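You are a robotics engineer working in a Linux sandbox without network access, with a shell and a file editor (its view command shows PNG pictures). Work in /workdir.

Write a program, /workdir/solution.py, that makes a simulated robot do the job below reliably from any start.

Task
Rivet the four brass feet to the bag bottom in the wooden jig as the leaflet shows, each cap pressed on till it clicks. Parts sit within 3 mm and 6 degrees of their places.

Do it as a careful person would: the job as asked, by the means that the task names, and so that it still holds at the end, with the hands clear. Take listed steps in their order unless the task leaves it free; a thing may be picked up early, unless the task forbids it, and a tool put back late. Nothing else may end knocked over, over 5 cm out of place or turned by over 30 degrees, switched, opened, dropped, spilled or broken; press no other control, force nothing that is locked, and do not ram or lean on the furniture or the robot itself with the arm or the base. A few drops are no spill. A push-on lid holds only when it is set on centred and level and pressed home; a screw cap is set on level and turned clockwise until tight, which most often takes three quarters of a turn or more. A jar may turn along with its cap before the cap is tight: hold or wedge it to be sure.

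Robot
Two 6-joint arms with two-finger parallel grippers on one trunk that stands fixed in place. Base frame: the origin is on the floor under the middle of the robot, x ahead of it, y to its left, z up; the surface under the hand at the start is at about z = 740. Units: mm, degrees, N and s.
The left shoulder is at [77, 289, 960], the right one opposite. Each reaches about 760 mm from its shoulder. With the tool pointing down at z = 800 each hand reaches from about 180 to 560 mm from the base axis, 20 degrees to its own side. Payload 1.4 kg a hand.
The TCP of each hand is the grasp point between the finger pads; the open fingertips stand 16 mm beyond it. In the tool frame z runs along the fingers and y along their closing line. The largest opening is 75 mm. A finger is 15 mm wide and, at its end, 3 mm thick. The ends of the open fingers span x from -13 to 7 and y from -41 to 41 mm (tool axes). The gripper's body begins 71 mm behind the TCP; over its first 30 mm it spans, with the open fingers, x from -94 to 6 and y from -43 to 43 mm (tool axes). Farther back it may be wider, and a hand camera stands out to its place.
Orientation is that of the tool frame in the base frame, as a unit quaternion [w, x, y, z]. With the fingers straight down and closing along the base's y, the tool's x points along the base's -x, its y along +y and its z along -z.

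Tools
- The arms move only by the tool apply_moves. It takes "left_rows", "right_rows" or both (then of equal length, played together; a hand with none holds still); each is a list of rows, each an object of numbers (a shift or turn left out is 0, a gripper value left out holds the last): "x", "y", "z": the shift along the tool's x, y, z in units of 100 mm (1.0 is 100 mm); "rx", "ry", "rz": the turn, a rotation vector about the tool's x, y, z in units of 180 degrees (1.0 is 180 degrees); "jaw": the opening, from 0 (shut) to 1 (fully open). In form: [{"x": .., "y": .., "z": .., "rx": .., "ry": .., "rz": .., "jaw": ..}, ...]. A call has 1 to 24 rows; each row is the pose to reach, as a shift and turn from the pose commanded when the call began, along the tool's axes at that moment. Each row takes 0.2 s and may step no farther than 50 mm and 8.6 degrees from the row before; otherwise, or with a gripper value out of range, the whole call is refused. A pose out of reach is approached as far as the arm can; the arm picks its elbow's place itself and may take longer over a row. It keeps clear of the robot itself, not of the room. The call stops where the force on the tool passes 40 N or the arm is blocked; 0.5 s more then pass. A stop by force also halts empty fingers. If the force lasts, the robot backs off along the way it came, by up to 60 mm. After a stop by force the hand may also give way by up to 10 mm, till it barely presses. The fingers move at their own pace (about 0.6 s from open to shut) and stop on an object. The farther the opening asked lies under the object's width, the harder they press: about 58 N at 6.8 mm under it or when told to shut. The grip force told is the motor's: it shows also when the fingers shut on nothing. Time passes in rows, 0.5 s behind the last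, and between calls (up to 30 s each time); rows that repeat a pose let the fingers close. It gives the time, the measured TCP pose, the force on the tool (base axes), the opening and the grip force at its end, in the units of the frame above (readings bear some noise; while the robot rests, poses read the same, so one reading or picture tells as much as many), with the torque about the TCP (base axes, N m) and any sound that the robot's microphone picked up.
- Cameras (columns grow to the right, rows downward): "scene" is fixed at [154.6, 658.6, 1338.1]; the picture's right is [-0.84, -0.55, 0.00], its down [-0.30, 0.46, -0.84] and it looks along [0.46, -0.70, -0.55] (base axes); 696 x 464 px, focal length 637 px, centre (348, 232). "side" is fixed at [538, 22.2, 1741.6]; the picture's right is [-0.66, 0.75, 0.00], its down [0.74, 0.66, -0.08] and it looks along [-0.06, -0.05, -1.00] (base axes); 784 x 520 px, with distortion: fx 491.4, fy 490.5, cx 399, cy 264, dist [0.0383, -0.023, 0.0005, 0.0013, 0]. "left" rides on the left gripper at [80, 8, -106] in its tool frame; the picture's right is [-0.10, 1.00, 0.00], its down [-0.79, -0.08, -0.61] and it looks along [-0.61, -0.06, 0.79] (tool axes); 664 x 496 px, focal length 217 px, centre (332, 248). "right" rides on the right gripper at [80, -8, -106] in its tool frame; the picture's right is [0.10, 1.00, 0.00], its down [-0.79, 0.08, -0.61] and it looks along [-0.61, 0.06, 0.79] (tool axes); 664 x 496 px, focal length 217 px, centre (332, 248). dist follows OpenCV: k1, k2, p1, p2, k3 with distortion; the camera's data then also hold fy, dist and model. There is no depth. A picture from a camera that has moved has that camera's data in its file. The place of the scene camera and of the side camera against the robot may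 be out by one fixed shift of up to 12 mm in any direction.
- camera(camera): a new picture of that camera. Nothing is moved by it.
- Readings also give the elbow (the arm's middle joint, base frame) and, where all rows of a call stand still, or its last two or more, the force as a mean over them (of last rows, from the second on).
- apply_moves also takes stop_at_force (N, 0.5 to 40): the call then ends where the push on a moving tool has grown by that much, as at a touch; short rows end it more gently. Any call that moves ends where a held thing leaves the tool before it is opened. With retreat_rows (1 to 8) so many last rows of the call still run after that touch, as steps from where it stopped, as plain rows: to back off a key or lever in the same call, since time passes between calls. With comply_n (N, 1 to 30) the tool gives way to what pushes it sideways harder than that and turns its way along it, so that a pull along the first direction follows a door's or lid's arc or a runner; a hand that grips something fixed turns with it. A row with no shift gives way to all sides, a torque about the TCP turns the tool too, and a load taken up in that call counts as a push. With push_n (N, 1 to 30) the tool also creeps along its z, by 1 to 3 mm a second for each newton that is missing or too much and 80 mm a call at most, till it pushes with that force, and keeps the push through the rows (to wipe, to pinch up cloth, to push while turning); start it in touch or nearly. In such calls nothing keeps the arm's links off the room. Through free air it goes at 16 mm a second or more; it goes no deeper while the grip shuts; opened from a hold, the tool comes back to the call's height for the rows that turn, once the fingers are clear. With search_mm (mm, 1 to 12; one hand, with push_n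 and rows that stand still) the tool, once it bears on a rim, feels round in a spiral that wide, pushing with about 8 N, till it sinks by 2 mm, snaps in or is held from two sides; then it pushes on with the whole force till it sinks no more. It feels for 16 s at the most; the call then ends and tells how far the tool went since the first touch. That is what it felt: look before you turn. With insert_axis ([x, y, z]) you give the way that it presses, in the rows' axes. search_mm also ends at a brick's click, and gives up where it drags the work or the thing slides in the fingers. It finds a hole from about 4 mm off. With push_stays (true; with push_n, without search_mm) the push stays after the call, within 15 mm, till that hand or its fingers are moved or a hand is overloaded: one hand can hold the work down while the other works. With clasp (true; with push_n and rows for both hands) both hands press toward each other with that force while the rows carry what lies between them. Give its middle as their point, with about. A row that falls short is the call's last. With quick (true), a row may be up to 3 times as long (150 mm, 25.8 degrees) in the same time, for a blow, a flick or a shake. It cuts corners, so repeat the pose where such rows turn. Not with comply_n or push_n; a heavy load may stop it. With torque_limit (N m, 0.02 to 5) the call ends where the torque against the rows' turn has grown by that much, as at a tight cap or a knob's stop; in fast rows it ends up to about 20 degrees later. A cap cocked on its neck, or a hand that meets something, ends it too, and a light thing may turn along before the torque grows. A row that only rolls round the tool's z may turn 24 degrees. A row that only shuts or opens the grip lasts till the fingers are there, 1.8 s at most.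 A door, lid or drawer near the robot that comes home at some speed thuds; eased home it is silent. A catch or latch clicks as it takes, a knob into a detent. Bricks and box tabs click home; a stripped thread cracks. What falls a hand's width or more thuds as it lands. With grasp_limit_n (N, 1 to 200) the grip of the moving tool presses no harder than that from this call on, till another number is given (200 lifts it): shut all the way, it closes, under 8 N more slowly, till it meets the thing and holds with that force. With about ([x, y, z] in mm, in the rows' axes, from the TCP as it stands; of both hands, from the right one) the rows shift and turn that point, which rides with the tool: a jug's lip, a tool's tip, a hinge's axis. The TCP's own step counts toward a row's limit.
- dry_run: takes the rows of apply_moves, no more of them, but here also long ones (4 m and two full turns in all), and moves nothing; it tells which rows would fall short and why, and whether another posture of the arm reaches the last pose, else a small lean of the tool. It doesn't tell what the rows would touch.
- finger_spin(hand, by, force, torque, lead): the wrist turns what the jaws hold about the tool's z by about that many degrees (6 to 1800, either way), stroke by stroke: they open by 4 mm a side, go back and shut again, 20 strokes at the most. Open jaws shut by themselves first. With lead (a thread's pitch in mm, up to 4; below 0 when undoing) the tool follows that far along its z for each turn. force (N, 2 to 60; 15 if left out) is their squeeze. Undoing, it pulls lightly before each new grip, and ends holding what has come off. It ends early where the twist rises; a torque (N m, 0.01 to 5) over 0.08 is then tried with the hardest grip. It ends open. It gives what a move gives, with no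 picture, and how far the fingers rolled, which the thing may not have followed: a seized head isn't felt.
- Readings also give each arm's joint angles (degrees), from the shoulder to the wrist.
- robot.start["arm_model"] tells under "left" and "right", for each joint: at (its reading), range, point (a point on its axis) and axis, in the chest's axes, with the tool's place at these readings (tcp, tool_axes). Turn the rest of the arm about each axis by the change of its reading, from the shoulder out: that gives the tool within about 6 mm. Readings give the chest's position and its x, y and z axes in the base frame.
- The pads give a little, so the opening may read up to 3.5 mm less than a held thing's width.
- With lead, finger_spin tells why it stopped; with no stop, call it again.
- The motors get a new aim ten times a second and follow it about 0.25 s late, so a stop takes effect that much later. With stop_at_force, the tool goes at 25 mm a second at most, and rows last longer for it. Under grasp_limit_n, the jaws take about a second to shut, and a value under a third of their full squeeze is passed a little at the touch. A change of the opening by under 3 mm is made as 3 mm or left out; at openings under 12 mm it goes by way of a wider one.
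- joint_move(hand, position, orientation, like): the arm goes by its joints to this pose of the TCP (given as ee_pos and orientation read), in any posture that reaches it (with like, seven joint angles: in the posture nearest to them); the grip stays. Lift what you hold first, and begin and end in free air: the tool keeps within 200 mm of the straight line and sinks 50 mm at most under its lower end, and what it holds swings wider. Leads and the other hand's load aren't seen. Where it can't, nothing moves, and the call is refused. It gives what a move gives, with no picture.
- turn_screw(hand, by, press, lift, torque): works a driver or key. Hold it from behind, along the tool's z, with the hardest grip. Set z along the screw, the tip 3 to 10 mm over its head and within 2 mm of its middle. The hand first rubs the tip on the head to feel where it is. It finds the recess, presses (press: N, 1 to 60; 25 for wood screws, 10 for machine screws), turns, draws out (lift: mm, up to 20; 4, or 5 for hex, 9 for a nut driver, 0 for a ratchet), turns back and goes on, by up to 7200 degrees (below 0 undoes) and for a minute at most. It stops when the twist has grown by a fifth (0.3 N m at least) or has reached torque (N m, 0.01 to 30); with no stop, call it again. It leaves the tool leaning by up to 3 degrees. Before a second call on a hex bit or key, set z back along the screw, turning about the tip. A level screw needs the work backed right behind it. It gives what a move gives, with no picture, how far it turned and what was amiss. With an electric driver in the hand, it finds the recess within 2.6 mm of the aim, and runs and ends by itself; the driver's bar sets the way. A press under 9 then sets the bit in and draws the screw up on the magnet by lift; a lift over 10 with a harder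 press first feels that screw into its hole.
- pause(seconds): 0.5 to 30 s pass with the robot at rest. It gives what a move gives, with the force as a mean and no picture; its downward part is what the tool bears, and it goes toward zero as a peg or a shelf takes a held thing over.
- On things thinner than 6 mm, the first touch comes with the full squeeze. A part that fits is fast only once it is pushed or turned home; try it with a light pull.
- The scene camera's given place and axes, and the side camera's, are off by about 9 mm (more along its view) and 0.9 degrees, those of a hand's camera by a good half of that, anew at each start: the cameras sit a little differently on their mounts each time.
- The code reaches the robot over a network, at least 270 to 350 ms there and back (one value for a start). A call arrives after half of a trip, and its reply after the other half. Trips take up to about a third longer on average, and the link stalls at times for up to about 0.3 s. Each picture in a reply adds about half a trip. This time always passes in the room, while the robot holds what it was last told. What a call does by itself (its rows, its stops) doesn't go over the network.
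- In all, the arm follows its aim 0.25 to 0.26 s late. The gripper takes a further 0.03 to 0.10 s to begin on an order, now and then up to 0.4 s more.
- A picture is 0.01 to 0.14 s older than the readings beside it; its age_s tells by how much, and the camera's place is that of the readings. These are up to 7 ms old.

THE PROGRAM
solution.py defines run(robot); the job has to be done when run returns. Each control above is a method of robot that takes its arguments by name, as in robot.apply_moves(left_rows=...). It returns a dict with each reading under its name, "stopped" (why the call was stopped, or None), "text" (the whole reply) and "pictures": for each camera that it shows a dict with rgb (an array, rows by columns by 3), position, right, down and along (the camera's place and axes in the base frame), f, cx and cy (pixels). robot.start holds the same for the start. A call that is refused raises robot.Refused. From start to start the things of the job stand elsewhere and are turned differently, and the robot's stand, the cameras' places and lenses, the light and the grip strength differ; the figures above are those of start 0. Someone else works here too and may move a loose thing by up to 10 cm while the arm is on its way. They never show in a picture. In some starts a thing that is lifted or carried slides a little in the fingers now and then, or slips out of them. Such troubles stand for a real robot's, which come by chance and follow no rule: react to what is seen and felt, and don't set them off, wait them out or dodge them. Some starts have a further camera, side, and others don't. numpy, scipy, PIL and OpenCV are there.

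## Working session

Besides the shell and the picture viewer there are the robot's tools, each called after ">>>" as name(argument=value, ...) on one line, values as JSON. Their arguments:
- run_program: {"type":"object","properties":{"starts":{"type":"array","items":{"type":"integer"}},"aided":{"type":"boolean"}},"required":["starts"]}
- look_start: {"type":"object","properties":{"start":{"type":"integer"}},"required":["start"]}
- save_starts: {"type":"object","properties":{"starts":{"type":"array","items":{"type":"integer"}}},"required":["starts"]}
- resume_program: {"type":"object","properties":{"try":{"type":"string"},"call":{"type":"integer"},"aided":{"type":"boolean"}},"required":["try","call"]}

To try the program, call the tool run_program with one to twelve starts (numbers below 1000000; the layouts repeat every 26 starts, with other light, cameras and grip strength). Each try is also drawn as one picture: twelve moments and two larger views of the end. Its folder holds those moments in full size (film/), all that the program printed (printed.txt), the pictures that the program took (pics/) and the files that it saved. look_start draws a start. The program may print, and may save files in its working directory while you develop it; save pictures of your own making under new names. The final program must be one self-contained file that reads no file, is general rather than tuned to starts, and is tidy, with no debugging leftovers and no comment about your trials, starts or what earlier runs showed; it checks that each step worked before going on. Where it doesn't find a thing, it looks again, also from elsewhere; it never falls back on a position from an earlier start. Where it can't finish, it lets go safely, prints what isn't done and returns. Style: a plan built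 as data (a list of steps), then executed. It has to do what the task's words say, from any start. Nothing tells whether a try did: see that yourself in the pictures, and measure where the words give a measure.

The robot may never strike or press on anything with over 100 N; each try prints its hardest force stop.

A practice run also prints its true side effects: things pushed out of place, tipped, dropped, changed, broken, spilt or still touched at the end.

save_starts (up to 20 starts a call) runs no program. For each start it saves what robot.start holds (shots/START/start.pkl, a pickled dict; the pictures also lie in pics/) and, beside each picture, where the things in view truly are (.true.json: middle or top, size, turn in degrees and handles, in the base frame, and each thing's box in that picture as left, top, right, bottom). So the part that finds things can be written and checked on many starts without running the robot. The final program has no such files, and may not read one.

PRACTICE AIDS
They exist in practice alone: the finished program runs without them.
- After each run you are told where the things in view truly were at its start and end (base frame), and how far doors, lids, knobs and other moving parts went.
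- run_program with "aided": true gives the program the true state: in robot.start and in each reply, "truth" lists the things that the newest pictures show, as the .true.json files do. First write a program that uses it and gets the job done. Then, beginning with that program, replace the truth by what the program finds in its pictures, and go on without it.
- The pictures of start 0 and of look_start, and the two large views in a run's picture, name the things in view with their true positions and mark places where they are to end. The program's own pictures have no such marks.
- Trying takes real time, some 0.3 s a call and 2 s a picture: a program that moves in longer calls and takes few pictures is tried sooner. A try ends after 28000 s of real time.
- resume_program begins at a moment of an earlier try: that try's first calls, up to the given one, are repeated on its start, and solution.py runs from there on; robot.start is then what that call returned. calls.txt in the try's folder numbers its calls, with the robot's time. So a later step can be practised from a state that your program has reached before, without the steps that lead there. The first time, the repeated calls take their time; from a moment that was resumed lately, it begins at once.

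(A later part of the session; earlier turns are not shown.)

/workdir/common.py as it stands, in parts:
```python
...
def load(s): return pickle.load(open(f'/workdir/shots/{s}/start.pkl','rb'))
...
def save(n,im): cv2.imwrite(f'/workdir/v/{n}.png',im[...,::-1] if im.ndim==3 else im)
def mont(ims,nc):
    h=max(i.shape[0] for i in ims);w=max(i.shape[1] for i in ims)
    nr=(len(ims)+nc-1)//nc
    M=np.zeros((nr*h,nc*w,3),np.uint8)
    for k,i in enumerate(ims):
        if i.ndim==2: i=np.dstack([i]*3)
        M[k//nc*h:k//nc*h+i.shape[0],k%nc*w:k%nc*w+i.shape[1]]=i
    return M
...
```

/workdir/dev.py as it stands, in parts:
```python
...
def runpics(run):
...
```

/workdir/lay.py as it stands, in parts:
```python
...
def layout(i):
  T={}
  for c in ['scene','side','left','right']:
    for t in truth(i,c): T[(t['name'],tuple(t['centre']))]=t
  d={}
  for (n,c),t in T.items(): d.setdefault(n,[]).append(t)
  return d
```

```bash
cd /workdir && ls && ls src runs && cat src/kin.py && cat src/vis.py
```

```text
cal1.pkl
cal1.py
cal2.pkl
cal2.py
cal3.py
cal4.pkl
cal4.py
cal5.py
common.py
dev.py
fing.pkl
fing.py
lay.py
meas.py
pics
reach.py
runs
shots
solution.py
src
start0
v
runs:
003_start0
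004_start0
004_start11
004_start7
005_start3
005_start7

src:
kin.py
probe1.py
vis.py
import math
import cv2
import numpy as np
from scipy.spatial.transform import Rotation

UP = np.array([0.0, 0.0, 1.0])
SIDE = {"left": 1.0, "right": -1.0}
SHOULDER_Z, SHOULDER_OUT, UPPER_ARM, FOREARM, FOREARM_BEND, WRIST = 960.0, 20.0, 264.0, 252.23, 13.76, 74.0
WRIST_TO_TCP = np.array([44.0, 0.0, 166.3])
JOINT_LOW = np.array([-148.0, -88.0, 2.0, -88.0, 2.0, -118.0])
JOINT_HIGH = np.array([173.0, 118.0, 175.0, 88.0, 178.0, 118.0])


def unit(v):
    v = np.asarray(v, float)
    return v / np.linalg.norm(v)


def from_rotvec(v):
    return cv2.Rodrigues(np.radians(np.asarray(v, float)))[0]


def rotvec(R):
    return np.degrees(Rotation.from_matrix(R).as_rotvec())


def rot(axis, degrees):
    return from_rotvec(unit(axis) * degrees)


def heading(degrees):
    return np.array([math.cos(math.radians(degrees)), math.sin(math.radians(degrees)), 0.0])


def arm_base(hand):
    return np.array([60.0, 300.0 * SIDE[hand], SHOULDER_Z])


def arm_points(hand, q):
    """Shoulder, elbow, the two wrist points, the TCP and the tool's axes at joint angles q."""
    s = SIDE[hand]
    out = heading(-s * q[0])
    across = np.array([-out[1], out[0], 0.0])

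    def link(angle):
        return math.sin(math.radians(angle)) * out + math.cos(math.radians(angle)) * UP

    shoulder = arm_base(hand) + SHOULDER_OUT * out
    elbow = shoulder + UPPER_ARM * link(q[1])
    wrist = elbow + FOREARM * link(q[1] + q[2] - FOREARM_BEND)
    along, swing = link(q[1] + q[2] + q[3]), link(q[1] + q[2] + q[3] - 90.0)
    R = rot(s * swing, q[4] - 90.0) @ np.column_stack([-swing, across, along]) @ rot(UP, -s * q[5])
    knuckle = wrist + WRIST * along
    return shoulder, elbow, wrist, knuckle, knuckle + R @ WRIST_TO_TCP, R


def forward(hand, q):
    return arm_points(hand, q)[4:]


def inverse(hand, p, R):
    """Joint angles for a TCP pose (elbow up), or None where it is out of reach."""
    s = SIDE[hand]
    v = p - R @ WRIST_TO_TCP - arm_base(hand)
    azimuth = math.degrees(math.atan2(v[1], v[0]))
    out = heading(azimuth)
    across = np.array([-out[1], out[0], 0.0])
    z = R[:, 2]
    pitch = math.atan2(z @ out, z[2]) % (2 * math.pi)
    r = v @ out - SHOULDER_OUT - WRIST * math.sin(pitch)
    h = v[2] - WRIST * math.cos(pitch)
    c = (r * r + h * h - UPPER_ARM ** 2 - FOREARM ** 2) / (2 * UPPER_ARM * FOREARM)
    if abs(c) > 1:
        return None
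    bend = math.acos(c)
    q1 = math.degrees(math.atan2(r, h) - math.atan2(FOREARM * math.sin(bend), UPPER_ARM + FOREARM * c))
    q2 = math.degrees(bend) + FOREARM_BEND
    q4 = 90.0 + s * math.degrees(math.asin(np.clip(z @ across, -1, 1)))
    swing = -math.cos(pitch) * out + math.sin(pitch) * UP
    q5 = -s * math.degrees(math.atan2(swing @ R[:, 1], -swing @ R[:, 0]))
    return np.array([-s * azimuth, q1, q2, math.degrees(pitch) - q1 - q2, q4, q5])


def tool_axes(yaw, lean=0.0, roll=0.0):
    """Tool looking along the heading yaw, its tip leant ahead by lean and to the left by roll."""
    return rot(UP, yaw) @ rot([1, 0, 0], roll) @ rot([0, 1, 0], -lean) @ np.diag([-1.0, 1.0, -1.0])
TABLE_Z = 740.0
GREY = 110.0


class Pose:
    """A rigid placement: rotation R and position p."""

    def __init__(self, p=(0.0, 0.0, 0.0), R=None):
        self.p = np.array(p, float)
        self.R = np.eye(3) if R is None else np.array(R, float)

    def __matmul__(self, other):
        return Pose(self.p + self.R @ other.p, self.R @ other.R)

    def __call__(self, points):
        return np.asarray(points, float) @ self.R.T + self.p

    def inv(self):
        return Pose(-self.R.T @ self.p, self.R.T)

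    def moved(self, shift=(0.0, 0.0, 0.0), turn=None):
        """Shifted, and turned about its own origin, along the outer axes."""
        return Pose(self.p + shift, self.R if turn is None else from_rotvec(turn) @ self.R)

    def offset_to(self, other):
        return np.concatenate([other.p - self.p, rotvec(other.R @ self.R.T)])

    @property
    def yaw(self):
        return math.degrees(math.atan2(self.R[1, 0], self.R[0, 0]))


def flat_pose(x, y, z, yaw=0.0):
    return Pose((x, y, z), rot(UP, yaw))


class View:
    """A picture with its camera; its colours are scaled so that the table is a neutral grey."""

    def __init__(self, picture, pose=None):
        self.image = np.asarray(picture["rgb"], np.float32)
        self.given = Pose(picture["position"], Rotation.from_matrix(
            np.column_stack([picture["right"], picture["down"], picture["along"]])).as_matrix())
        self.pose = pose or self.given
        self.f = np.array([picture["f"], picture.get("fy", picture["f"])], float)
        self.centre = np.array([picture["cx"] - 0.5, picture["cy"] - 0.5])
        self.dist = np.array(picture["dist"], float) if "dist" in picture else None
        self.hidden = np.zeros(self.image.shape[:2], np.uint8)

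    def balance(self):
        xs, ys = np.meshgrid(np.arange(260.0, 700.0, 8.0), np.arange(-450.0, 330.0, 8.0))
        uv = self.project(np.column_stack([xs.ravel(), ys.ravel(), np.full(xs.size, TABLE_Z)]))
        uv = uv[self.sees(uv)]
        colours = self.sample(uv) if len(uv) > 50 else self.image.reshape(-1, 3)[::50]
        level = colours.mean(axis=1)
        colours = colours[(np.ptp(colours, axis=1) < 0.35 * level) & (level > 0.7 * np.median(level))]
        if len(colours):
            self.image = self.image * (GREY / np.median(colours, axis=0)).astype(np.float32)
        return self

    def project(self, points, pose=None):
        pose = pose or self.pose
        v = (np.asarray(points, float) - pose.p) @ pose.R
        xy = np.clip(v[..., :2] / np.maximum(v[..., 2:], 1e-3), -20, 20)
        if self.dist is not None:
            k1, k2, p1, p2, k3 = self.dist
            x, y = xy[..., 0], xy[..., 1]
            r2 = x * x + y * y
            gain = np.where(r2 < 1.5, 1 + r2 * (k1 + r2 * (k2 + r2 * k3)), 2.0)
            xy = np.stack([x * gain + 2 * p1 * x * y + p2 * (r2 + 2 * x * x),
                           y * gain + p1 * (r2 + 2 * y * y) + 2 * p2 * x * y], axis=-1)
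        return xy * self.f + self.centre

    def sees(self, uv, margin=2):
        h, w = self.hidden.shape
        u, v = np.rint(uv[..., 0]).astype(int), np.rint(uv[..., 1]).astype(int)
        inside = (u >= margin) & (u < w - margin) & (v >= margin) & (v < h - margin)
        return inside & (self.hidden[np.clip(v, 0, h - 1), np.clip(u, 0, w - 1)] == 0)

    def sample(self, uv, image=None):
        image = self.image if image is None else image
        grid = np.asarray(uv, np.float32)
        grid = grid[:, None] if grid.ndim == 2 else grid
        out = cv2.remap(image, grid[..., 0], grid[..., 1], cv2.INTER_LINEAR, borderMode=cv2.BORDER_REPLICATE)
        return out[:, 0] if np.ndim(uv) == 2 else out

    def outline_mask(self, solids, grow=2, pose=None):
        """The pixels covered by the convex hulls of these sets of points."""
        pose = pose or self.pose
        mask = np.zeros_like(self.hidden)
        for points in solids:
            points = points[(points - pose.p) @ pose.R[:, 2] > 5.0]
            if len(points) > 2:
                cv2.fillConvexPoly(mask, cv2.convexHull(np.rint(self.project(points, pose)).astype(np.int32)), 1)
        return cv2.dilate(mask, np.ones((2 * grow + 1,) * 2, np.uint8)) if grow else mask


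class Edges:
    """Points on a thing's edges in its own frame, each with a neighbour along the edge and a point on the thing's side of it.

    tint weighs red, green and blue so that the thing stands out; a zero tint takes any contrast."""

    def __init__(self, points, along, inward, tint):
        self.points = np.asarray(points, float).reshape(-1, 3)
        self.along = np.broadcast_to(np.asarray(along, float), self.points.shape)
        self.inward = np.broadcast_to(np.asarray(inward, float), self.points.shape)
        self.tint = np.broadcast_to(np.asarray(tint, float), self.points.shape)

    def __len__(self):
        return len(self.points)

    def __getitem__(self, keep):
        return Edges(self.points[keep], self.along[keep], self.inward[keep], self.tint[keep])

    def __add__(self, other):
        return Edges(*(np.vstack([getattr(self, k), getattr(other, k)]) for k in ("points", "along", "inward", "tint")))

    def placed(self, pose):
        return Edges(pose(self.points), self.along @ pose.R.T, self.inward @ pose.R.T, self.tint)

    def in_picture(self, view):
        """Pixels of the points, and unit normals that point into the thing."""
        uv = view.project(self.points)
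        along = view.project(self.points + 0.1 * self.along) - uv
        normal = along[:, ::-1] * [-1.0, 1.0] / np.maximum(np.linalg.norm(along, axis=1, keepdims=True), 1e-9)
        side = np.sum(normal * (view.project(self.points + 0.1 * self.inward) - uv), axis=1, keepdims=True)
        return uv, normal * np.where(side < 0, -1.0, 1.0)


def edge_strength(view, uv, normal, tint, steps):
    """The contrast across each edge at these pixel offsets along its normal."""
    lines = uv[:, None] + steps[None, :, None] * normal[:, None]
    sideways = normal[:, None, ::-1] * [-0.8, 0.8]
    change = sum(view.sample(lines + 0.7 * normal[:, None] + k * sideways)
                 - view.sample(lines - 0.7 * normal[:, None] + k * sideways) for k in (-1, 0, 1)) / 3
    tinted = np.einsum("nkc,nc->nk", change, tint)
    return np.where(tint.any(axis=1, keepdims=True), tinted, np.sqrt(np.mean(change ** 2, axis=2)))


def match_edges(view, edges, reach, floor=3.0):
    """For each edge point: pixel, normal, offset to the picture's edge and a weight (0 where there is none)."""
    uv, normal = edges.in_picture(view)
    steps = np.arange(-reach - 0.5, reach + 0.51, 0.5)
    strength = edge_strength(view, uv, normal, edges.tint, steps)
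    middle = strength[:, 1:-1]
    peaks = np.where((middle >= strength[:, :-2]) & (middle > strength[:, 2:]), middle, 0.0)
    best = np.argmax(peaks * np.exp(-0.5 * (steps[1:-1] / reach) ** 2), axis=1)
    rows = np.arange(len(uv))
    before, top, after = (strength[rows, best + k] for k in range(3))
    offset = steps[best + 1] + 0.25 * (before - after) / np.minimum(before - 2 * top + after, -1e-6)
    weight = np.clip((peaks[rows, best] - floor) / (2 * floor), 0.0, 1.0)
    return uv, normal, np.where(weight > 0, offset, 0.0), weight


def fit_edges(sights, sigma, reaches, start=None):
    """Adjusts parameters (prior: zero, with spread sigma) till modelled edges lie on the pictures' edges.

    sights(x) gives a list of (view, edges, pixels): the visible edges for the parameters x, and a
    function that gives their pixels for parameters near x.  Returns the parameters, their
    covariance and the share of edge points that were met."""
    sigma = np.asarray(sigma, float)
    root = np.diag(1 / sigma) if sigma.ndim == 1 else np.linalg.cholesky(np.linalg.inv(sigma)).T
    n = len(root)
    x = np.zeros(n) if start is None else np.array(start, float)
    information, share = root.T @ root, 0.0
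    for reach in reaches:
        slopes, offsets, weights = [], [], []
        for view, edges, pixels in sights(x):
            if len(edges):
                uv, normal, offset, weight = match_edges(view, edges, reach)
                slopes.append(np.column_stack([np.sum((pixels(x + 0.01 * e) - uv) * normal, axis=1) / 0.01 for e in np.eye(n)]))
                offsets.append(offset)
                weights.append(weight)
        if not slopes:
            return x, np.linalg.inv(root.T @ root), 0.0
        J, offset, weight = np.vstack(slopes), np.concatenate(offsets), np.concatenate(weights)
        step = np.zeros(n)
        for scale in np.geomspace(reach, max(0.5, reach / 5), 6):
            w = weight / (1 + ((offset - J @ step) / scale) ** 2) ** 2
            information = J.T @ (J * w[:, None]) + root.T @ root
            step = np.linalg.solve(information, J.T @ (w * offset) - root.T @ root @ x)
        x = x + step
        share = float(np.mean((weight > 0) & (np.abs(offset - J @ step) < 1.0)))
    return x, np.linalg.inv(information), share


def ring(radius, count, centre=(0.0, 0.0, 0.0)):
    """Points of a level circle, and its outward normals."""
    a = np.linspace(0, 2 * np.pi, count, endpoint=False)
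    out = np.column_stack([np.cos(a), np.sin(a), np.zeros(count)])
    return centre + radius * out, out


def rounded_outline(length, width, radius, step=3.0):
    """Points round a level rectangle with rounded corners, and its outward normals."""
    a, b = length / 2 - radius, width / 2 - radius
    points, normals = [], []
    for s in (1.0, -1.0):
        for x in np.linspace(-a, a, int(2 * a / step)):
            points.append((x, s * width / 2, 0.0))
            normals.append((0.0, s, 0.0))
        for y in np.linspace(-b, b, int(3 * b / step)):
            points.append((s * length / 2, y, 0.0))
            normals.append((s, 0.0, 0.0))
    for out in (heading(angle) for angle in range(15, 360, 30)):
        points.append(np.sign(out) * [a, b, 0.0] + radius * out)
        normals.append(out)
    return np.array(points), np.array(normals)


def level_edges(points, inward, tint):
    return Edges(points, np.cross(UP, inward), inward, tint)
```

```bash
cd /workdir && cat src/probe1.py && cat cal1.py && cat cal2.py && cat fing.py && cat common.py dev.py lay.py
```

```text
import pickle
LOG=[]
class A:
    def __init__(s,robot,hand):
        s.r=robot;s.h=hand;s.take(robot.start);s.cp,s.cR=s.p.copy(),s.R.copy();s.jaw=1.0
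    def take(s,o):
        s.o=o;s.p=np.array(o[s.h+'_ee_pos']);w=o[s.h+'_orientation'];s.R=Rotation.from_quat(w[1:]+w[:1]).as_matrix();s.q=np.delete(o[s.h+'_joint angles'],2)
    def go(s,p,R,jaw=None,step=25,hold=1,tag='',**kw):
        p=np.array(p,float)
        if jaw is not None:s.jaw=jaw
        d=s.cR.T@(p-s.cp);v=rotvec(s.cR.T@R)
        n=int(max(1,np.ceil(np.linalg.norm(d)/step),np.ceil(np.linalg.norm(v)/7)))
        rows=[dict(zip(['x','y','z','rx','ry','rz','jaw'],map(float,[*(d*min(k,n)/n/100),*(v*min(k,n)/n/180),s.jaw]))) for k in range(1,n+1+hold)]
        o=s.r.apply_moves(**{s.h+'_rows':rows},**kw);s.take(o);s.cp,s.cR=p,R
        qc=inverse(s.h,p,R)
        print(tag,s.h,'t',o['t'],'cmd',p,'err',s.p-p,rotvec(s.R@R.T),'dq',None if qc is None else s.q-qc,'F',o[s.h+'_ft_force'],'w',o[s.h+'_grip_width'],o['stopped'],list(o['pictures']))
        LOG.append((tag,s.h,p,R,o))
        return o
    def pic(s,c=None,tag=''):
        o=s.r.camera(camera=c or s.h);LOG.append((tag,c or s.h,s.cp,s.cR,o));return o
np.set_printoptions(precision=1,suppress=True,linewidth=200)
def jgo(s,p,R,jaw=None,tag=''):
    q0=inverse(s.h,s.cp,s.cR);q1=inverse(s.h,np.array(p,float),R)
    if jaw is not None:s.jaw=jaw
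    n=int(max(2,np.abs(q1-q0).max()/4,np.linalg.norm(p-s.cp)/25))
    path=[forward(s.h,q0+(q1-q0)*k/n) for k in range(1,n+1)]+[(p,R)]
    while path:
        part,path=path[:20],path[20:]
        rows=[dict(zip(['x','y','z','rx','ry','rz','jaw'],map(float,[*(s.cR.T@(a-s.cp)/100),*(rotvec(s.cR.T@b)/180),s.jaw]))) for a,b in part]
        o=s.r.apply_moves(**{s.h+'_rows':rows});s.take(o);s.cp,s.cR=part[-1]
        if o['stopped']: print('STOP',o['stopped'])
    LOG.append((tag,s.h,p,R,o))
A.jgo=jgo
def okq(q,bend=22): return q is not None and q[2]>FOREARM_BEND+bend and (q>JOINT_LOW+4).all() and (q<JOINT_HIGH-4).all()
from dev import *
exec(open('src/kin.py').read());exec(open('src/vis.py').read())
WOOD=(0.8,0,-0.8);RED=(0.7,-0.7,0)
D=dict(L=220,W=75.7,H=15,hx=75,hy=16,pr=9.3)
def jig_edges(eye,D=D):
    pts,out=rounded_outline(D['L'],D['W'],5)
    e=level_edges(pts,-out,WOOD)
    face=np.sum((eye-pts)*out,1)/np.linalg.norm(eye-pts,axis=1)>0.3
    e=e+Edges((pts-[0,0,D['H']])[face],np.cross(UP,out[face]),UP,WOOD)
    for sx in (-1,1):
        for sy in (-1,1):
            p,o=ring(D['pr'],24,(sx*D['hx'],sy*D['hy'],0));e=e+level_edges(p,o,WOOD)
    return e
def hide(v,h):
    m=np.zeros_like(v.hidden)
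    poly=np.array([(165,335),(265,215),(290,215),(292,340),(375,320),(372,205),(400,205),(510,330),(430,496),(230,496)])
    if h=='right': poly[:,0]=663-poly[:,0]
    cv2.fillPoly(m,[poly],1);v.hidden=m
def top_view(v,z,box,res):
    xs,ys=np.meshgrid(np.arange(box[0],box[1],res),np.arange(box[2],box[3],res))
    uv=v.project(np.stack([xs,ys,0*xs+z],-1));return v.sample(uv),v.sees(uv),xs,ys
def woodness(im):
    r,g,b=im[...,0],im[...,1],im[...,2];s=r+g+b+10
    return ((r-b)/s>0.16)&((r-g)/s>0.08)&((g-b)/s>0.06)&((g-b)/s<0.22)
def locate(v,z,box,L,W,test):
    im,ok,xs,ys=top_view(v,z,box,3.)
    m=np.where(ok,test(im)*2.-1,0).astype(np.float32);best=None
    gx,gy=np.meshgrid(np.arange(-45,46)*3.,np.arange(-45,46)*3.)
    for yaw in range(-110,-69,2):
        a,b=heading(yaw)[:2];u=np.abs(gx*a+gy*b);w=np.abs(-gx*b+gy*a)
        k=np.where((u<L/2)&(w<W/2),1,np.where((u<L/2+15)&(w<W/2+15),-1,0)).astype(np.float32)
        s=cv2.filter2D(m,-1,k,borderType=cv2.BORDER_CONSTANT)/np.abs(k).sum();i=np.unravel_index(s.argmax(),s.shape)
        if best is None or s[i]>best[0]: best=(s[i],xs[i],ys[i],yaw)
    return best
def fitcam(v,jig,sig,reaches,extra=None):
    base=v.pose
    def sights(x):
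        v.pose=base.moved(x[:3],x[3:]);e=jig_edges(jig.inv()(v.pose.p)).placed(jig)
        if extra is not None: e=e+extra
        e=e[v.sees(v.project(e.points))]
        return [(v,e,lambda y:v.project(e.points,base.moved(y[:3],y[3:])))]
    x,C,share=fit_edges(sights,sig,reaches);v.pose=base.moved(x[:3],x[3:]);return x,C,share
if __name__=='__main__':
  out={};ims=[]
  for st in (0,7,11):
    P=runpics(f'004_start{st}');res=[]
    for k,p in enumerate(P):
        if p['cam'] not in SIDE or k<8 or 32<=k<36: continue
        v=View(p);hide(v,p['cam']);v.balance()
        s,x,y,yaw=locate(v,756,(330,680,-250,300),220,74,woodness)
        jig=flat_pose(x,y,756,yaw)
        xx,C,share=fitcam(v,jig,[10,10,10,4,4,4],[12,8,6,4,3,2,2])
        res.append((p['cam'],v.given,jig.inv()@v.pose,share,C,p['name']))
        if k%7==0: print(st,p['name'],round(s,2),x,y,yaw,xx,np.sqrt(np.diag(C)),round(share,2))
        if k in(12,20,24) and st!=7:
            e=jig_edges(jig.inv()(v.pose.p)).placed(jig);b=(110,20,560,300);ims.append(dots(zoom(p['rgb'],b,1.5),v.project(e.points),b,1.5))
    print([round(r[3],2) for r in res]);out[st]=[(h,g.p,g.R,c.p,c.R,s,C,n) for h,g,c,s,C,n in res]
  pickle.dump(out,open('cal1.pkl','wb'));save('a',mont(ims,3))
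from cal1 import *
from scipy.optimize import least_squares
def mount(st,h):
    s=load(st);q=np.delete(s['arm_model'][h]['at'],2)
    w=s[h+'_orientation'];T=Pose(s[h+'_ee_pos'],Rotation.from_quat(w[1:]+w[:1]).as_matrix())
    return T.inv()@View(s['pictures'][h]).given
def torques(h,q):
    sh,el,wr,kn,tcp,R=arm_points(h,q);out=heading(-SIDE[h]*q[0]);n=np.array([-out[1],out[0],0])
    ms=[((sh+el)/2,1.4,2),((el+wr)/2,1.0,3),((wr+kn)/2,.45,4),(kn+R[:,2]*20,.35,5),(kn+R[:,2]*70,.6,6)]
    sw=np.cross(n,unit(kn-wr))*-1
    ax=[(sh,UP*0),(sh,n),(el,n),(wr,n),(kn,SIDE[h]*sw),(kn,-SIDE[h]*R[:,2])]
    return np.array([sum(np.cross(c-o,[0,0,-9.8*m])@a for c,m,k in ms if k>j)/1000 for j,(o,a) in enumerate(ax)])
def predict(h,q,M,x):
    T=Pose(*forward(h,q+x[:6]+x[12:18]*torques(h,q)))
    return T@M.moved(x[6:9],x[9:12])
if __name__=='__main__':
  data=pickle.load(open('cal1.pkl','rb'));OUT={}
  for st in (0,7,11):
    M={h:mount(st,h) for h in SIDE}
    def getq(h,G): T=G@M[h].inv();return inverse(h,T.p,T.R)
    obs=[(h,getq(h,Pose(gp,gR)),Pose(cp,cR),C,n) for h,gp,gR,cp,cR,s,C,n in data[st] if s>.8]
    P={p['name']:p for p in runpics(f'004_start{st}')}
    sig=np.array(([2]*6+[3]*3+[.4]*3+[1e-4,.2,.3,.6,.6,1e-4])*2)
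    for it in range(2):
        def res(x,raw=False):
            jig=flat_pose(x[36],x[37],756+x[39],x[38]);r=[]
            for h,q,c,C,n in obs:
                d=predict(h,q,M[h],x[:18] if h=='left' else x[18:36]).offset_to(jig@c)
                r.append(d if raw else np.linalg.solve(np.linalg.cholesky(C*.25+np.diag([.7,.7,.7,.15,.15,.15])**2),d))
            return np.array(r) if raw else np.concatenate(r+[x[:36]/sig,[x[39]/3]])
        x=least_squares(res,np.r_[np.zeros(36),480,0,-90,0],loss='soft_l1').x
        jig=flat_pose(x[36],x[37],756+x[39],x[38])
        if it==0:
            obs=[];sh=[]
            for h,gp,gR,cp,cR,s,C,n in data[st]:
                q=getq(h,Pose(gp,gR));v=View(P[n],predict(h,q,M[h],x[:18] if h=='left' else x[18:36]));hide(v,h);v.balance()
                xx,C,s=fitcam(v,jig,[4,4,4,2,2,2],[6,4,3,2,2]);sh.append(s)
                if s>.7: obs.append((h,q,jig.inv()@v.pose,C,n))
            print(np.array(sh))
    print(st,'jig',x[36:]);print(x[:36].reshape(2,18));r=res(x,True);print('rms',np.sqrt((r**2).mean(0)))
    if st==0:
      for o,d in zip(obs[:24],r): print(o[4],o[1].round(),d)
    OUT[st]=(x,[(h,q,c.p,c.R,C,n) for h,q,c,C,n in obs])
  pickle.dump(OUT,open('cal2.pkl','wb'))
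from dev import *
exec(open('src/kin.py').read());exec(open('src/vis.py').read())
al=unit([-.6093,-.0598,.7907]);ri=unit([-.0977,.9952,0]);ri=unit(ri-al*(ri@al))
M0=Pose([79.5,8,-105.9],np.column_stack([ri,np.cross(al,ri),al]))
def mk(p,h):
    p=dict(p)
    if h=='right': p['rgb']=p['rgb'][:,::-1]
    v=View(p,M0);v.image=np.ascontiguousarray(v.image);v.image=np.log(v.image+15)*60;return v
items=[]  # (mount index, view, width)
for i in range(26):
    s=load(i)
    for k,h in enumerate(SIDE): items.append([2*i+k,mk(s['pictures'][h],h),75.])
for st in (0,7,11):
    P=runpics(f'004_start{st}')
    for k,h in enumerate(SIDE):
        for j,w in enumerate([75,45,22.5,0]):
            if j<3: items.append([2*st+k,mk(P[4+28*k+j],h),w])
ZO=np.array([13.5,8,0,-9,-16,-24,-32,-42.]);ZH=np.array([11,6,0,-10,-20,-32.])
g=np.r_[[3.2,4.3,5.8,7.4,10,13.3,16.7,20.8],[6.]*8,[-9,-14,-20,-29,-38,-48.5],[0.2,0.3,0.6,1.2,1.8,2.4],[6,16.]]
DARK=(-.33,-.33,-.33)
def edges(g,w):
    E=None
    for s in (1,-1):
        z=np.linspace(13,-41,36);f=lambda z:np.c_[np.interp(-z,-ZO,g[8:16]),s*(w/2+np.interp(-z,-ZO,g[:8])),z]
        e=Edges(f(z),f(z-.3)-f(z+.3),(0,-s,0),DARK)
        z=np.linspace(10,-31,20);f=lambda z:np.c_[np.interp(-z,-ZH,g[16:22]),s*(w/2+np.interp(-z,-ZH,g[22:28])),z]
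        if w>30: e=e+Edges(f(z),f(z-.3)-f(z+.3),(0,s,0),DARK)
        e=e+Edges([(g[28],s*(w/2+y),g[29]) for y in (.8,1,1.2)],(0,1,0),(0,0,-1),DARK)
        E=e if E is None else E+e
    return E
def shift_search(v,e,reach):
    uv,n=e.in_picture(v);gray=cv2.GaussianBlur(v.image.mean(2),(0,0),1.2);gy,gx=np.gradient(gray)
    d=np.stack(np.meshgrid(*[np.arange(-reach,reach+1.)]*2),-1).reshape(-1,2);at=uv[None]+d[:,None]
    s=np.clip(-(v.sample(at,gx)*n[:,0]+v.sample(at,gy)*n[:,1]),-2,4).mean(1);return d[s.argmax()]
X=np.zeros((52,6));sig=np.array([5,5,5,.4,.4,.4])
def refit(i,reaches,start):
    its=[t for t in items if t[0]==i]
    def sights(x):
        out=[]
        for _,v,w in its:
            v.pose=M0.moved(x[:3],x[3:]);e=edges(g,w);out.append((v,e,lambda y,v=v,e=e:v.project(e.points,M0.moved(y[:3],y[3:]))))
        return out
    return fit_edges(sights,sig,reaches,start)
for rnd in range(3):
    sh=[]
    for i in range(52):
        v=items[i][1];best=None
        for dz in (-8,0,8):
            x=np.r_[M0.R[:,2]*dz,0,0,0];v.pose=M0.moved(x[:3]);d=shift_search(v,edges(g,75),18);x[:3]-=M0.R[:,:2]@d*120/217
            r=refit(i,[6,4,3,2],x)
            if best is None or r[2]>best[2]: best=r
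        X[i]=best[0];sh.append(best[2])
    for reach in (4,3,2,2):
        H=np.eye(30)*.02;b=np.zeros(30);st_=[]
        D2=np.zeros((0,30))
        for a,n in ((8,8),(22,6)):
            m=np.zeros((n-2,30));m[:,a:a+n]=np.diff(np.eye(n),2,axis=0);D2=np.vstack([D2,m*5])
        m=np.zeros((1,30));m[0,8]=5;m[0,28]=-5;D2=np.vstack([D2,m])
        H+=D2.T@D2;b-=D2.T@D2@g;H[29,29]+=1000;b[29]+=1000*(16-g[29])
        for i in range(52):
            Jg=[];Jd=[];W=[];O=[]
            for _,v,w in [t for t in items if t[0]==i]:
                v.pose=M0.moved(X[i,:3],X[i,3:]);e=edges(g,w);uv,nr,off,wt=match_edges(v,e,reach);W.append(wt/(1+(off/max(.5,reach/4))**2)**2);O.append(off)
                Jg.append(np.column_stack([np.sum((v.project(edges(g+.01*k,w).points)-uv)*nr,1)/.01 for k in np.eye(30)]))
                Jd.append(np.column_stack([np.sum((v.project(e.points,M0.moved((X[i]+.01*k)[:3],(X[i]+.01*k)[3:]))-uv)*nr,1)/.01 for k in np.eye(6)]))
            Jg,Jd,w,off=np.vstack(Jg),np.vstack(Jd),np.concatenate(W)*4,np.concatenate(O)
            A=np.linalg.inv(Jd.T@(Jd*w[:,None])+np.diag(sig**-2.));B=Jd.T@(Jg*w[:,None]);c=Jd.T@(w*off)-X[i]/sig**2
            H+=Jg.T@(Jg*w[:,None])-B.T@A@B;b+=Jg.T@(w*off)-B.T@A@c;st_.append((A,B,c))
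        dg=np.linalg.solve(H,b);g=g+dg
        for i,(A,B,c) in enumerate(st_): X[i]+=A@(c-B@dg)
    print('share',np.sort(sh)[:6],np.median(sh))
print('t',g[:8],'\nx',g[8:16],'\nhx',g[16:22],'\nhy',g[22:28],g[28:]);print('mean',X.mean(0),'std',X.std(0),'cam axes',(X[:,:3]@M0.R).std(0),np.abs(X[:,:3]@M0.R).max(0))
for st in (0,7,11): print(st,X[2*st],X[2*st+1])
pickle.dump((g,X),open('fing.pkl','wb'))
ims=[]
for k in (3,20,52,54,60,62):
    i,v,w=items[k];v.pose=M0.moved(X[i,:3],X[i,3:]);b=(200,195,470,345)
    ims.append(dots(zoom(np.clip((v.image-180)*1.8,0,255).astype(np.uint8),b,2.5),v.project(edges(g,w).points),b,2.5))
save('a',mont(ims,3))
import pickle,json,numpy as np,cv2
def load(s): return pickle.load(open(f'/workdir/shots/{s}/start.pkl','rb'))
def truth(s,c='scene'): return json.load(open(f'/workdir/shots/{s}/pics/000_{c}.true.json'))['things']
def save(n,im): cv2.imwrite(f'/workdir/v/{n}.png',im[...,::-1] if im.ndim==3 else im)
def mont(ims,nc):
    h=max(i.shape[0] for i in ims);w=max(i.shape[1] for i in ims)
    nr=(len(ims)+nc-1)//nc
    M=np.zeros((nr*h,nc*w,3),np.uint8)
    for k,i in enumerate(ims):
        if i.ndim==2: i=np.dstack([i]*3)
        M[k//nc*h:k//nc*h+i.shape[0],k%nc*w:k%nc*w+i.shape[1]]=i
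    return M
def lab(im,t):
    im=np.ascontiguousarray(im).copy(); cv2.putText(im,str(t),(4,18),0,0.6,(255,255,0),2); return im
from lay import *
import glob,os,re,sys,time
np.set_printoptions(precision=2,suppress=True,linewidth=200)
def runpics(run):
    out=[]
    for f in sorted(glob.glob(f'/workdir/runs/{run}/pics/*.json')):
        if 'true' in f: continue
        c=json.load(open(f))
        for k in ('position','right','down','along','dist'):
            if k in c: c[k]=np.array(c[k],float)
        c['rgb']=cv2.imread(f[:-4]+'png')[...,::-1].copy();c['name']=os.path.basename(f)[:-5];c['cam']=c['name'].split('_')[1]
        out.append(c)
    return out
def zoom(im,b,f): return cv2.resize(im[b[1]:b[3],b[0]:b[2]],None,fx=f,fy=f,interpolation=cv2.INTER_CUBIC)
def dots(im,uv,b,f,col=(0,255,0),r=1):
    for p in np.asarray(uv).reshape(-1,2):
        if np.all(np.abs(p)<5000): cv2.circle(im,(int(((p[0]-b[0]+.5)*f-.5)*16),int(((p[1]-b[1]+.5)*f-.5)*16)),int(r*16),col,-1,cv2.LINE_AA,4)
    return im
from common import *
def layout(i):
  T={}
  for c in ['scene','side','left','right']:
    for t in truth(i,c): T[(t['name'],tuple(t['centre']))]=t
  d={}
  for (n,c),t in T.items(): d.setdefault(n,[]).append(t)
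  return d
```

View /workdir/start0/pics/000_scene.png

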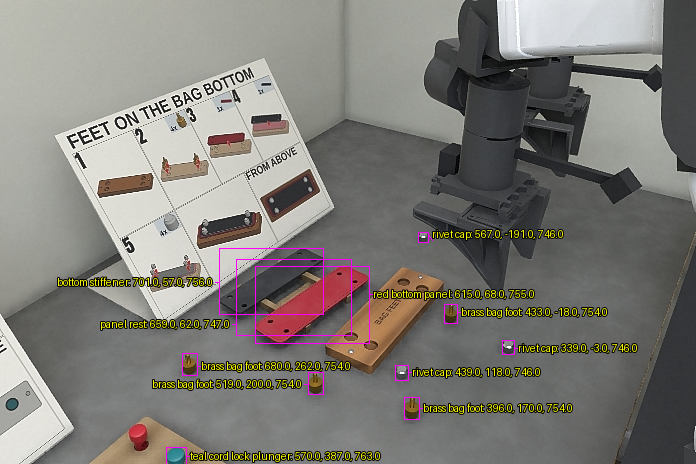

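```bash
cd /workdir && cat reach.py cal4.py; python -c "
from lay import *
for i in range(26):
    d=layout(i)
    if i==0: print(d.keys()); print([v[0] for v in d.values()])
    k=[n for n in d if 'foot' in n or 'feet' in n or 'cap' in n or 'panel' in n or 'stiff' in n]
    print(i,' | '.join(n[:12]+':'+' '.join('(%d,%d)'%tuple(t['centre'][:2]) for t in d[n]) for n in sorted(k)))
"; ls v
```

```text
from lay import *
exec(open('src/kin.py').read())
np.set_printoptions(precision=0,suppress=True,linewidth=200)
def hull(w):
    P=[]
    for s in (1,-1):
        y=s*w/2
        P+=[(-8,y,16),(7,y,16),(-8,y+3*s,16),(7,y+3*s,16),(-100,y,-62),(-100,y+20*s,-62),(6,y+30*s,-62),(-94,43*s,-71),(-94,43*s,-101)]
    return np.array(P,float)
CAM=np.array([92,0,-122.])
def ok(h,p,R,bend=22):
    q=inverse(h,p,R)
    return q is not None and q[2]>FOREARM_BEND+bend and (q>JOINT_LOW+3).all() and (q<JOINT_HIGH-3).all()
if __name__=='__main__':
 for i in range(26):
  d=layout(i);out=[]
  for n in ['red bottom panel','bottom stiffener']:
    t=d[n][0];c=np.array(t['centre']);best=None
    for h in SIDE:
      for yaw in (t['yaw'],t['yaw']+180):
        for s in (-25,0,25):
          for lean in range(-35,41,5):
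            for roll in range(0,40,2):
              R=tool_axes(yaw,lean,roll*(1 if yaw<0 else -1));p=c+s*heading(yaw)-R[:,2]*8
              cost=roll*3+abs(lean)+abs(s)*.3
              if (best is None or cost<best[0]) and ok(h,p,R): best=(cost,h,int(yaw),s,lean,roll)
    out.append((c[:2],best and best[1:]))
  print(i,out)
from cal2 import *
OUT=pickle.load(open('cal2.pkl','rb'));NEW={}
def plate_edges(eye,L,W,r,t,hx,hy,hr,tint):
    pts,out=rounded_outline(L,W,r)
    for sx in (-1,1):
        for sy in (-1,1):
            p,o=ring(hr,12,(sx*hx,sy*hy,0));pts=np.vstack([pts,p]);out=np.vstack([out,-o])
    face=np.sum((eye-pts)*out,1)>0
    return Edges(pts-np.outer(face,UP*t),np.cross(UP,out),np.where(face[:,None],UP,-out),tint)
REL={0:(-38,105.1,-7.09),7:(-3.7,85,-.6),11:(-9.3,94.8,2.85)}
for st in (0,7,11):
  x,obs=OUT[st];P={p['name']:p for p in runpics(f'004_start{st}')};new=[]
  rp=flat_pose(*REL[st][:2],2,REL[st][2])
  for h,q,cp,cR,C,n in obs:
    v=View(P[n],flat_pose(x[36],x[37],756,x[38])@Pose(cp,cR));hide(v,h);v.balance();v.pose=Pose(cp,cR)
    xx,C,s=fitcam(v,Pose(),[6,6,6,3,3,3],[8,6,4,3,2,2],plate_edges(rp.inv()(cp),199.6,57.6,12,3,75,16,4.1,RED).placed(rp))
    new.append((h,q,v.pose.p,v.pose.R,C,n,s))
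  print(np.array([o[-1] for o in new]))
  NEW[st]=new
pickle.dump(NEW,open('cal4.pkl','wb'))
dict_keys(['red bottom panel', 'bottom stiffener', 'brass bag foot', 'rivet cap', 'black cord lock plunger', 'panel rest', 'teal cord lock plunger', 'cord lock spring'])
[{'name': 'red bottom panel', 'centre': [615.0, 68.0, 755.0], 'size': [200.0, 58.0, 3.0], 'yaw': -97.0, 'tilt': 0, 'foot_top_z': [754.0, 757.0], 'box': [381, 292, 474, 308]}, {'name': 'bottom stiffener', 'centre': [701.0, 57.0, 756.0], 'size': [184.0, 50.0, 4.0], 'yaw': -97.0, 'tilt': 0, 'foot_top_z': [754.0, 758.0], 'box': [369, 312, 388, 329]}, {'name': 'brass bag foot', 'centre': [396.0, 170.0, 754.0], 'size': [18.0, 18.0, 29.0], 'yaw': -100.0, 'tilt': 0, 'foot_top_z': [740.0, 769.0], 'box': [536, 214, 557, 229]}, {'name': 'rivet cap', 'centre': [339.0, -3.0, 746.0], 'size': [16.0, 16.0, 12.0], 'yaw': -67.0, 'tilt': 0, 'foot_top_z': [740.0, 752.0], 'box': [455, 160, 471, 173]}, {'name': 'black cord lock plunger', 'centre': [510.0, 387.0, 763.0], 'size': [20.0, 20.0, 30.0], 'yaw': -90.0, 'tilt': 0, 'foot_top_z': [748.0, 778.0], 'box': [594, 283, 618, 299]}, {'name': 'panel rest', 'centre': [659.0, 62.0, 747.0], 'size': [100.0, 150.0, 14.0], 'yaw': -97.0, 'tilt': 0, 'foot_top_z': [740.0, 754.0]}, {'name': 'teal cord lock plunger', 'centre': [570.0, 387.0, 763.0], 'size': [20.0, 20.0, 30.0], 'yaw': -90.0, 'tilt': 0, 'foot_top_z': [748.0, 778.0], 'box': [569, 302, 590, 317]}, {'name': 'cord lock spring', 'centre': [510.0, 443.0, 755.0], 'size': [12.0, 12.0, 14.0], 'yaw': -90.0, 'tilt': 0, 'foot_top_z': [748.0, 762.0], 'box': [619, 287, 632, 295]}]
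0 bottom stiff:(701,57) | brass bag fo:(396,170) (680,262) (433,-18) (519,200) | panel rest:(659,62) | red bottom p:(615,68) | rivet cap:(339,-3) (567,-191) (503,-270) (439,118)
1 bottom stiff:(643,85) | brass bag fo:(423,233) (566,265) (363,104) (716,328) | panel rest:(601,87) | red bottom p:(556,90) | rivet cap:(529,-39) (499,-91) (543,-184) (358,-218)
2 bottom stiff:(696,14) | brass bag fo:(402,-76) (369,122) (447,9) (577,270) | panel rest:(654,15) | red bottom p:(609,17) | rivet cap:(462,105) (512,-211) (422,96) (609,-171)
3 bottom stiff:(647,-20) | brass bag fo:(501,132) (569,175) (414,193) (576,114) | red bottom p:(560,-20) | rivet cap:(415,-226) (511,-275) (626,-171) (583,-275)
4 bottom stiff:(641,71) | brass bag fo:(473,235) (516,353) (459,282) (578,252) | red bottom p:(554,69) | rivet cap:(605,-72) (377,43) (378,-46) (574,-119)
5 bottom stiff:(648,-16) | brass bag fo:(348,127) (376,261) (556,206) (449,122) | red bottom p:(562,-4) | rivet cap:(349,-213) (615,-192) (533,-135) (423,-231)
6 bottom stiff:(648,-29) | brass bag fo:(350,-58) (488,162) (329,-13) (578,170) | red bottom p:(561,-23) | rivet cap:(361,113) (473,-213) (395,-161) (434,-260)
7 bottom stiff:(632,-17) | brass bag fo:(500,265) (311,65) (367,-29) (572,145) | panel rest:(590,-17) | red bottom p:(545,-16) | rivet cap:(540,-192) (667,-240) (396,-224) (306,-25)
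8 bottom stiff:(635,-40) | brass bag fo:(279,20) (326,57) (399,80) (416,215) | panel rest:(593,-39) | red bottom p:(548,-38) | rivet cap:(307,-78) (402,-297) (343,-261) (490,-216)
9 bottom stiff:(646,197) | brass bag fo:(327,119) (391,345) (455,233) (372,163) | panel rest:(604,197) | red bottom p:(559,197) | rivet cap:(506,-228) (402,33) (655,-44) (361,51)
10 bottom stiff:(643,-10) | brass bag fo:(551,157) (529,221) (326,-24) (574,199) | panel rest:(601,-16) | red bottom p:(557,-22) | rivet cap:(516,129) (636,-207) (561,-202) (502,-315)
11 bottom stiff:(642,44) | brass bag fo:(502,248) (485,175) (372,71) (649,228) | panel rest:(600,41) | red bottom p:(555,39) | rivet cap:(629,-209) (484,-105) (497,-181) (382,15)
12 bottom stiff:(692,-128) | brass bag fo:(575,-273) (579,176) (689,74) (432,15) | red bottom p:(606,-120) | rivet cap:(399,-101) (421,-394) (401,-171) (351,-332)
13 bottom stiff:(639,-135) | brass bag fo:(380,-52) (491,99) (500,179) (431,72) | panel rest:(597,-133) | red bottom p:(553,-132) | rivet cap:(268,-41) (365,-190) (622,-260) (313,-121)
14 bottom stiff:(705,-7) | brass bag fo:(422,46) (338,19) (434,-9) (394,170) | red bottom p:(618,-2) | rivet cap:(556,-155) (742,-208) (527,-211) (422,-319)
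15 bottom stiff:(665,75) | brass bag fo:(595,310) (302,149) (559,224) (592,263) | red bottom p:(578,79) | rivet cap:(358,4) (319,77) (445,-246) (377,81)
16 bottom stiff:(661,-28) | brass bag fo:(500,135) (367,16) (470,199) (574,237) | red bottom p:(574,-32) | rivet cap:(478,-212) (513,79) (621,-236) (403,-180)
17 bottom stiff:(697,-120) | brass bag fo:(454,-267) (355,-22) (457,54) (351,95) | red bottom p:(610,-120) | rivet cap:(388,-194) (597,-421) (719,-347) (534,27)
18 bottom stiff:(647,-20) | brass bag fo:(494,174) (540,270) (395,250) (562,112) | panel rest:(605,-20) | red bottom p:(560,-20) | rivet cap:(614,-166) (380,-176) (486,-253) (359,-2)
19 bottom stiff:(642,-37) | brass bag fo:(542,111) (301,141) (628,220) (582,173) | panel rest:(600,-36) | red bottom p:(555,-34) | rivet cap:(569,-207) (581,-271) (369,-44) (519,-335)
20 bottom stiff:(644,-116) | brass bag fo:(505,39) (358,-171) (386,47) (375,-213) | panel rest:(602,-116) | red bottom p:(557,-116) | rivet cap:(301,-264) (370,-124) (543,-286) (537,-329)
21 bottom stiff:(647,-70) | brass bag fo:(521,127) (635,143) (487,-214) (506,67) | panel rest:(605,-70) | red bottom p:(560,-70) | rivet cap:(338,-313) (443,-308) (343,-72) (603,-390)
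22 bottom stiff:(648,-18) | brass bag fo:(423,167) (682,163) (626,270) (278,102) | red bottom p:(561,-11) | rivet cap:(535,-193) (357,-107) (486,-351) (673,-136)
23 bottom stiff:(693,-7) | brass bag fo:(396,224) (568,139) (649,198) (395,26) | red bottom p:(606,-6) | rivet cap:(575,-215) (410,-141) (550,-174) (339,-173)
24 bottom stiff:(647,-20) | brass bag fo:(457,211) (367,-118) (388,63) (546,150) | panel rest:(605,-20) | red bottom p:(560,-20) | rivet cap:(291,-212) (511,-98) (533,-157) (359,-18)
25 bottom stiff:(634,30) | brass bag fo:(665,226) (540,226) (314,248) (340,100) | red bottom p:(547,26) | rivet cap:(402,-125) (472,-228) (577,248) (652,-109)
a.png
b.png
m0.png
m1.png
m2.png
```

```bash
cd /workdir && python -c "
from dev import *
P=runpics('004_start0');print(len(P),[p['name'] for p in P][:10])
Q=runpics('004_start11')
save('a',mont([lab(p['rgb'],p['name']) for p in [P[7],P[12],P[20],Q[14],Q[40],Q[50]]],3))
save('b',mont([lab(load(i)['pictures']['scene']['rgb'],i) for i in (1,4,9,14,17,22)],3))
"
```

```text
60 ['000_left', '000_right', '000_scene', '000_side', '005_left', '007_left', '010_left', '012_left', '015_left', '017_left']
```

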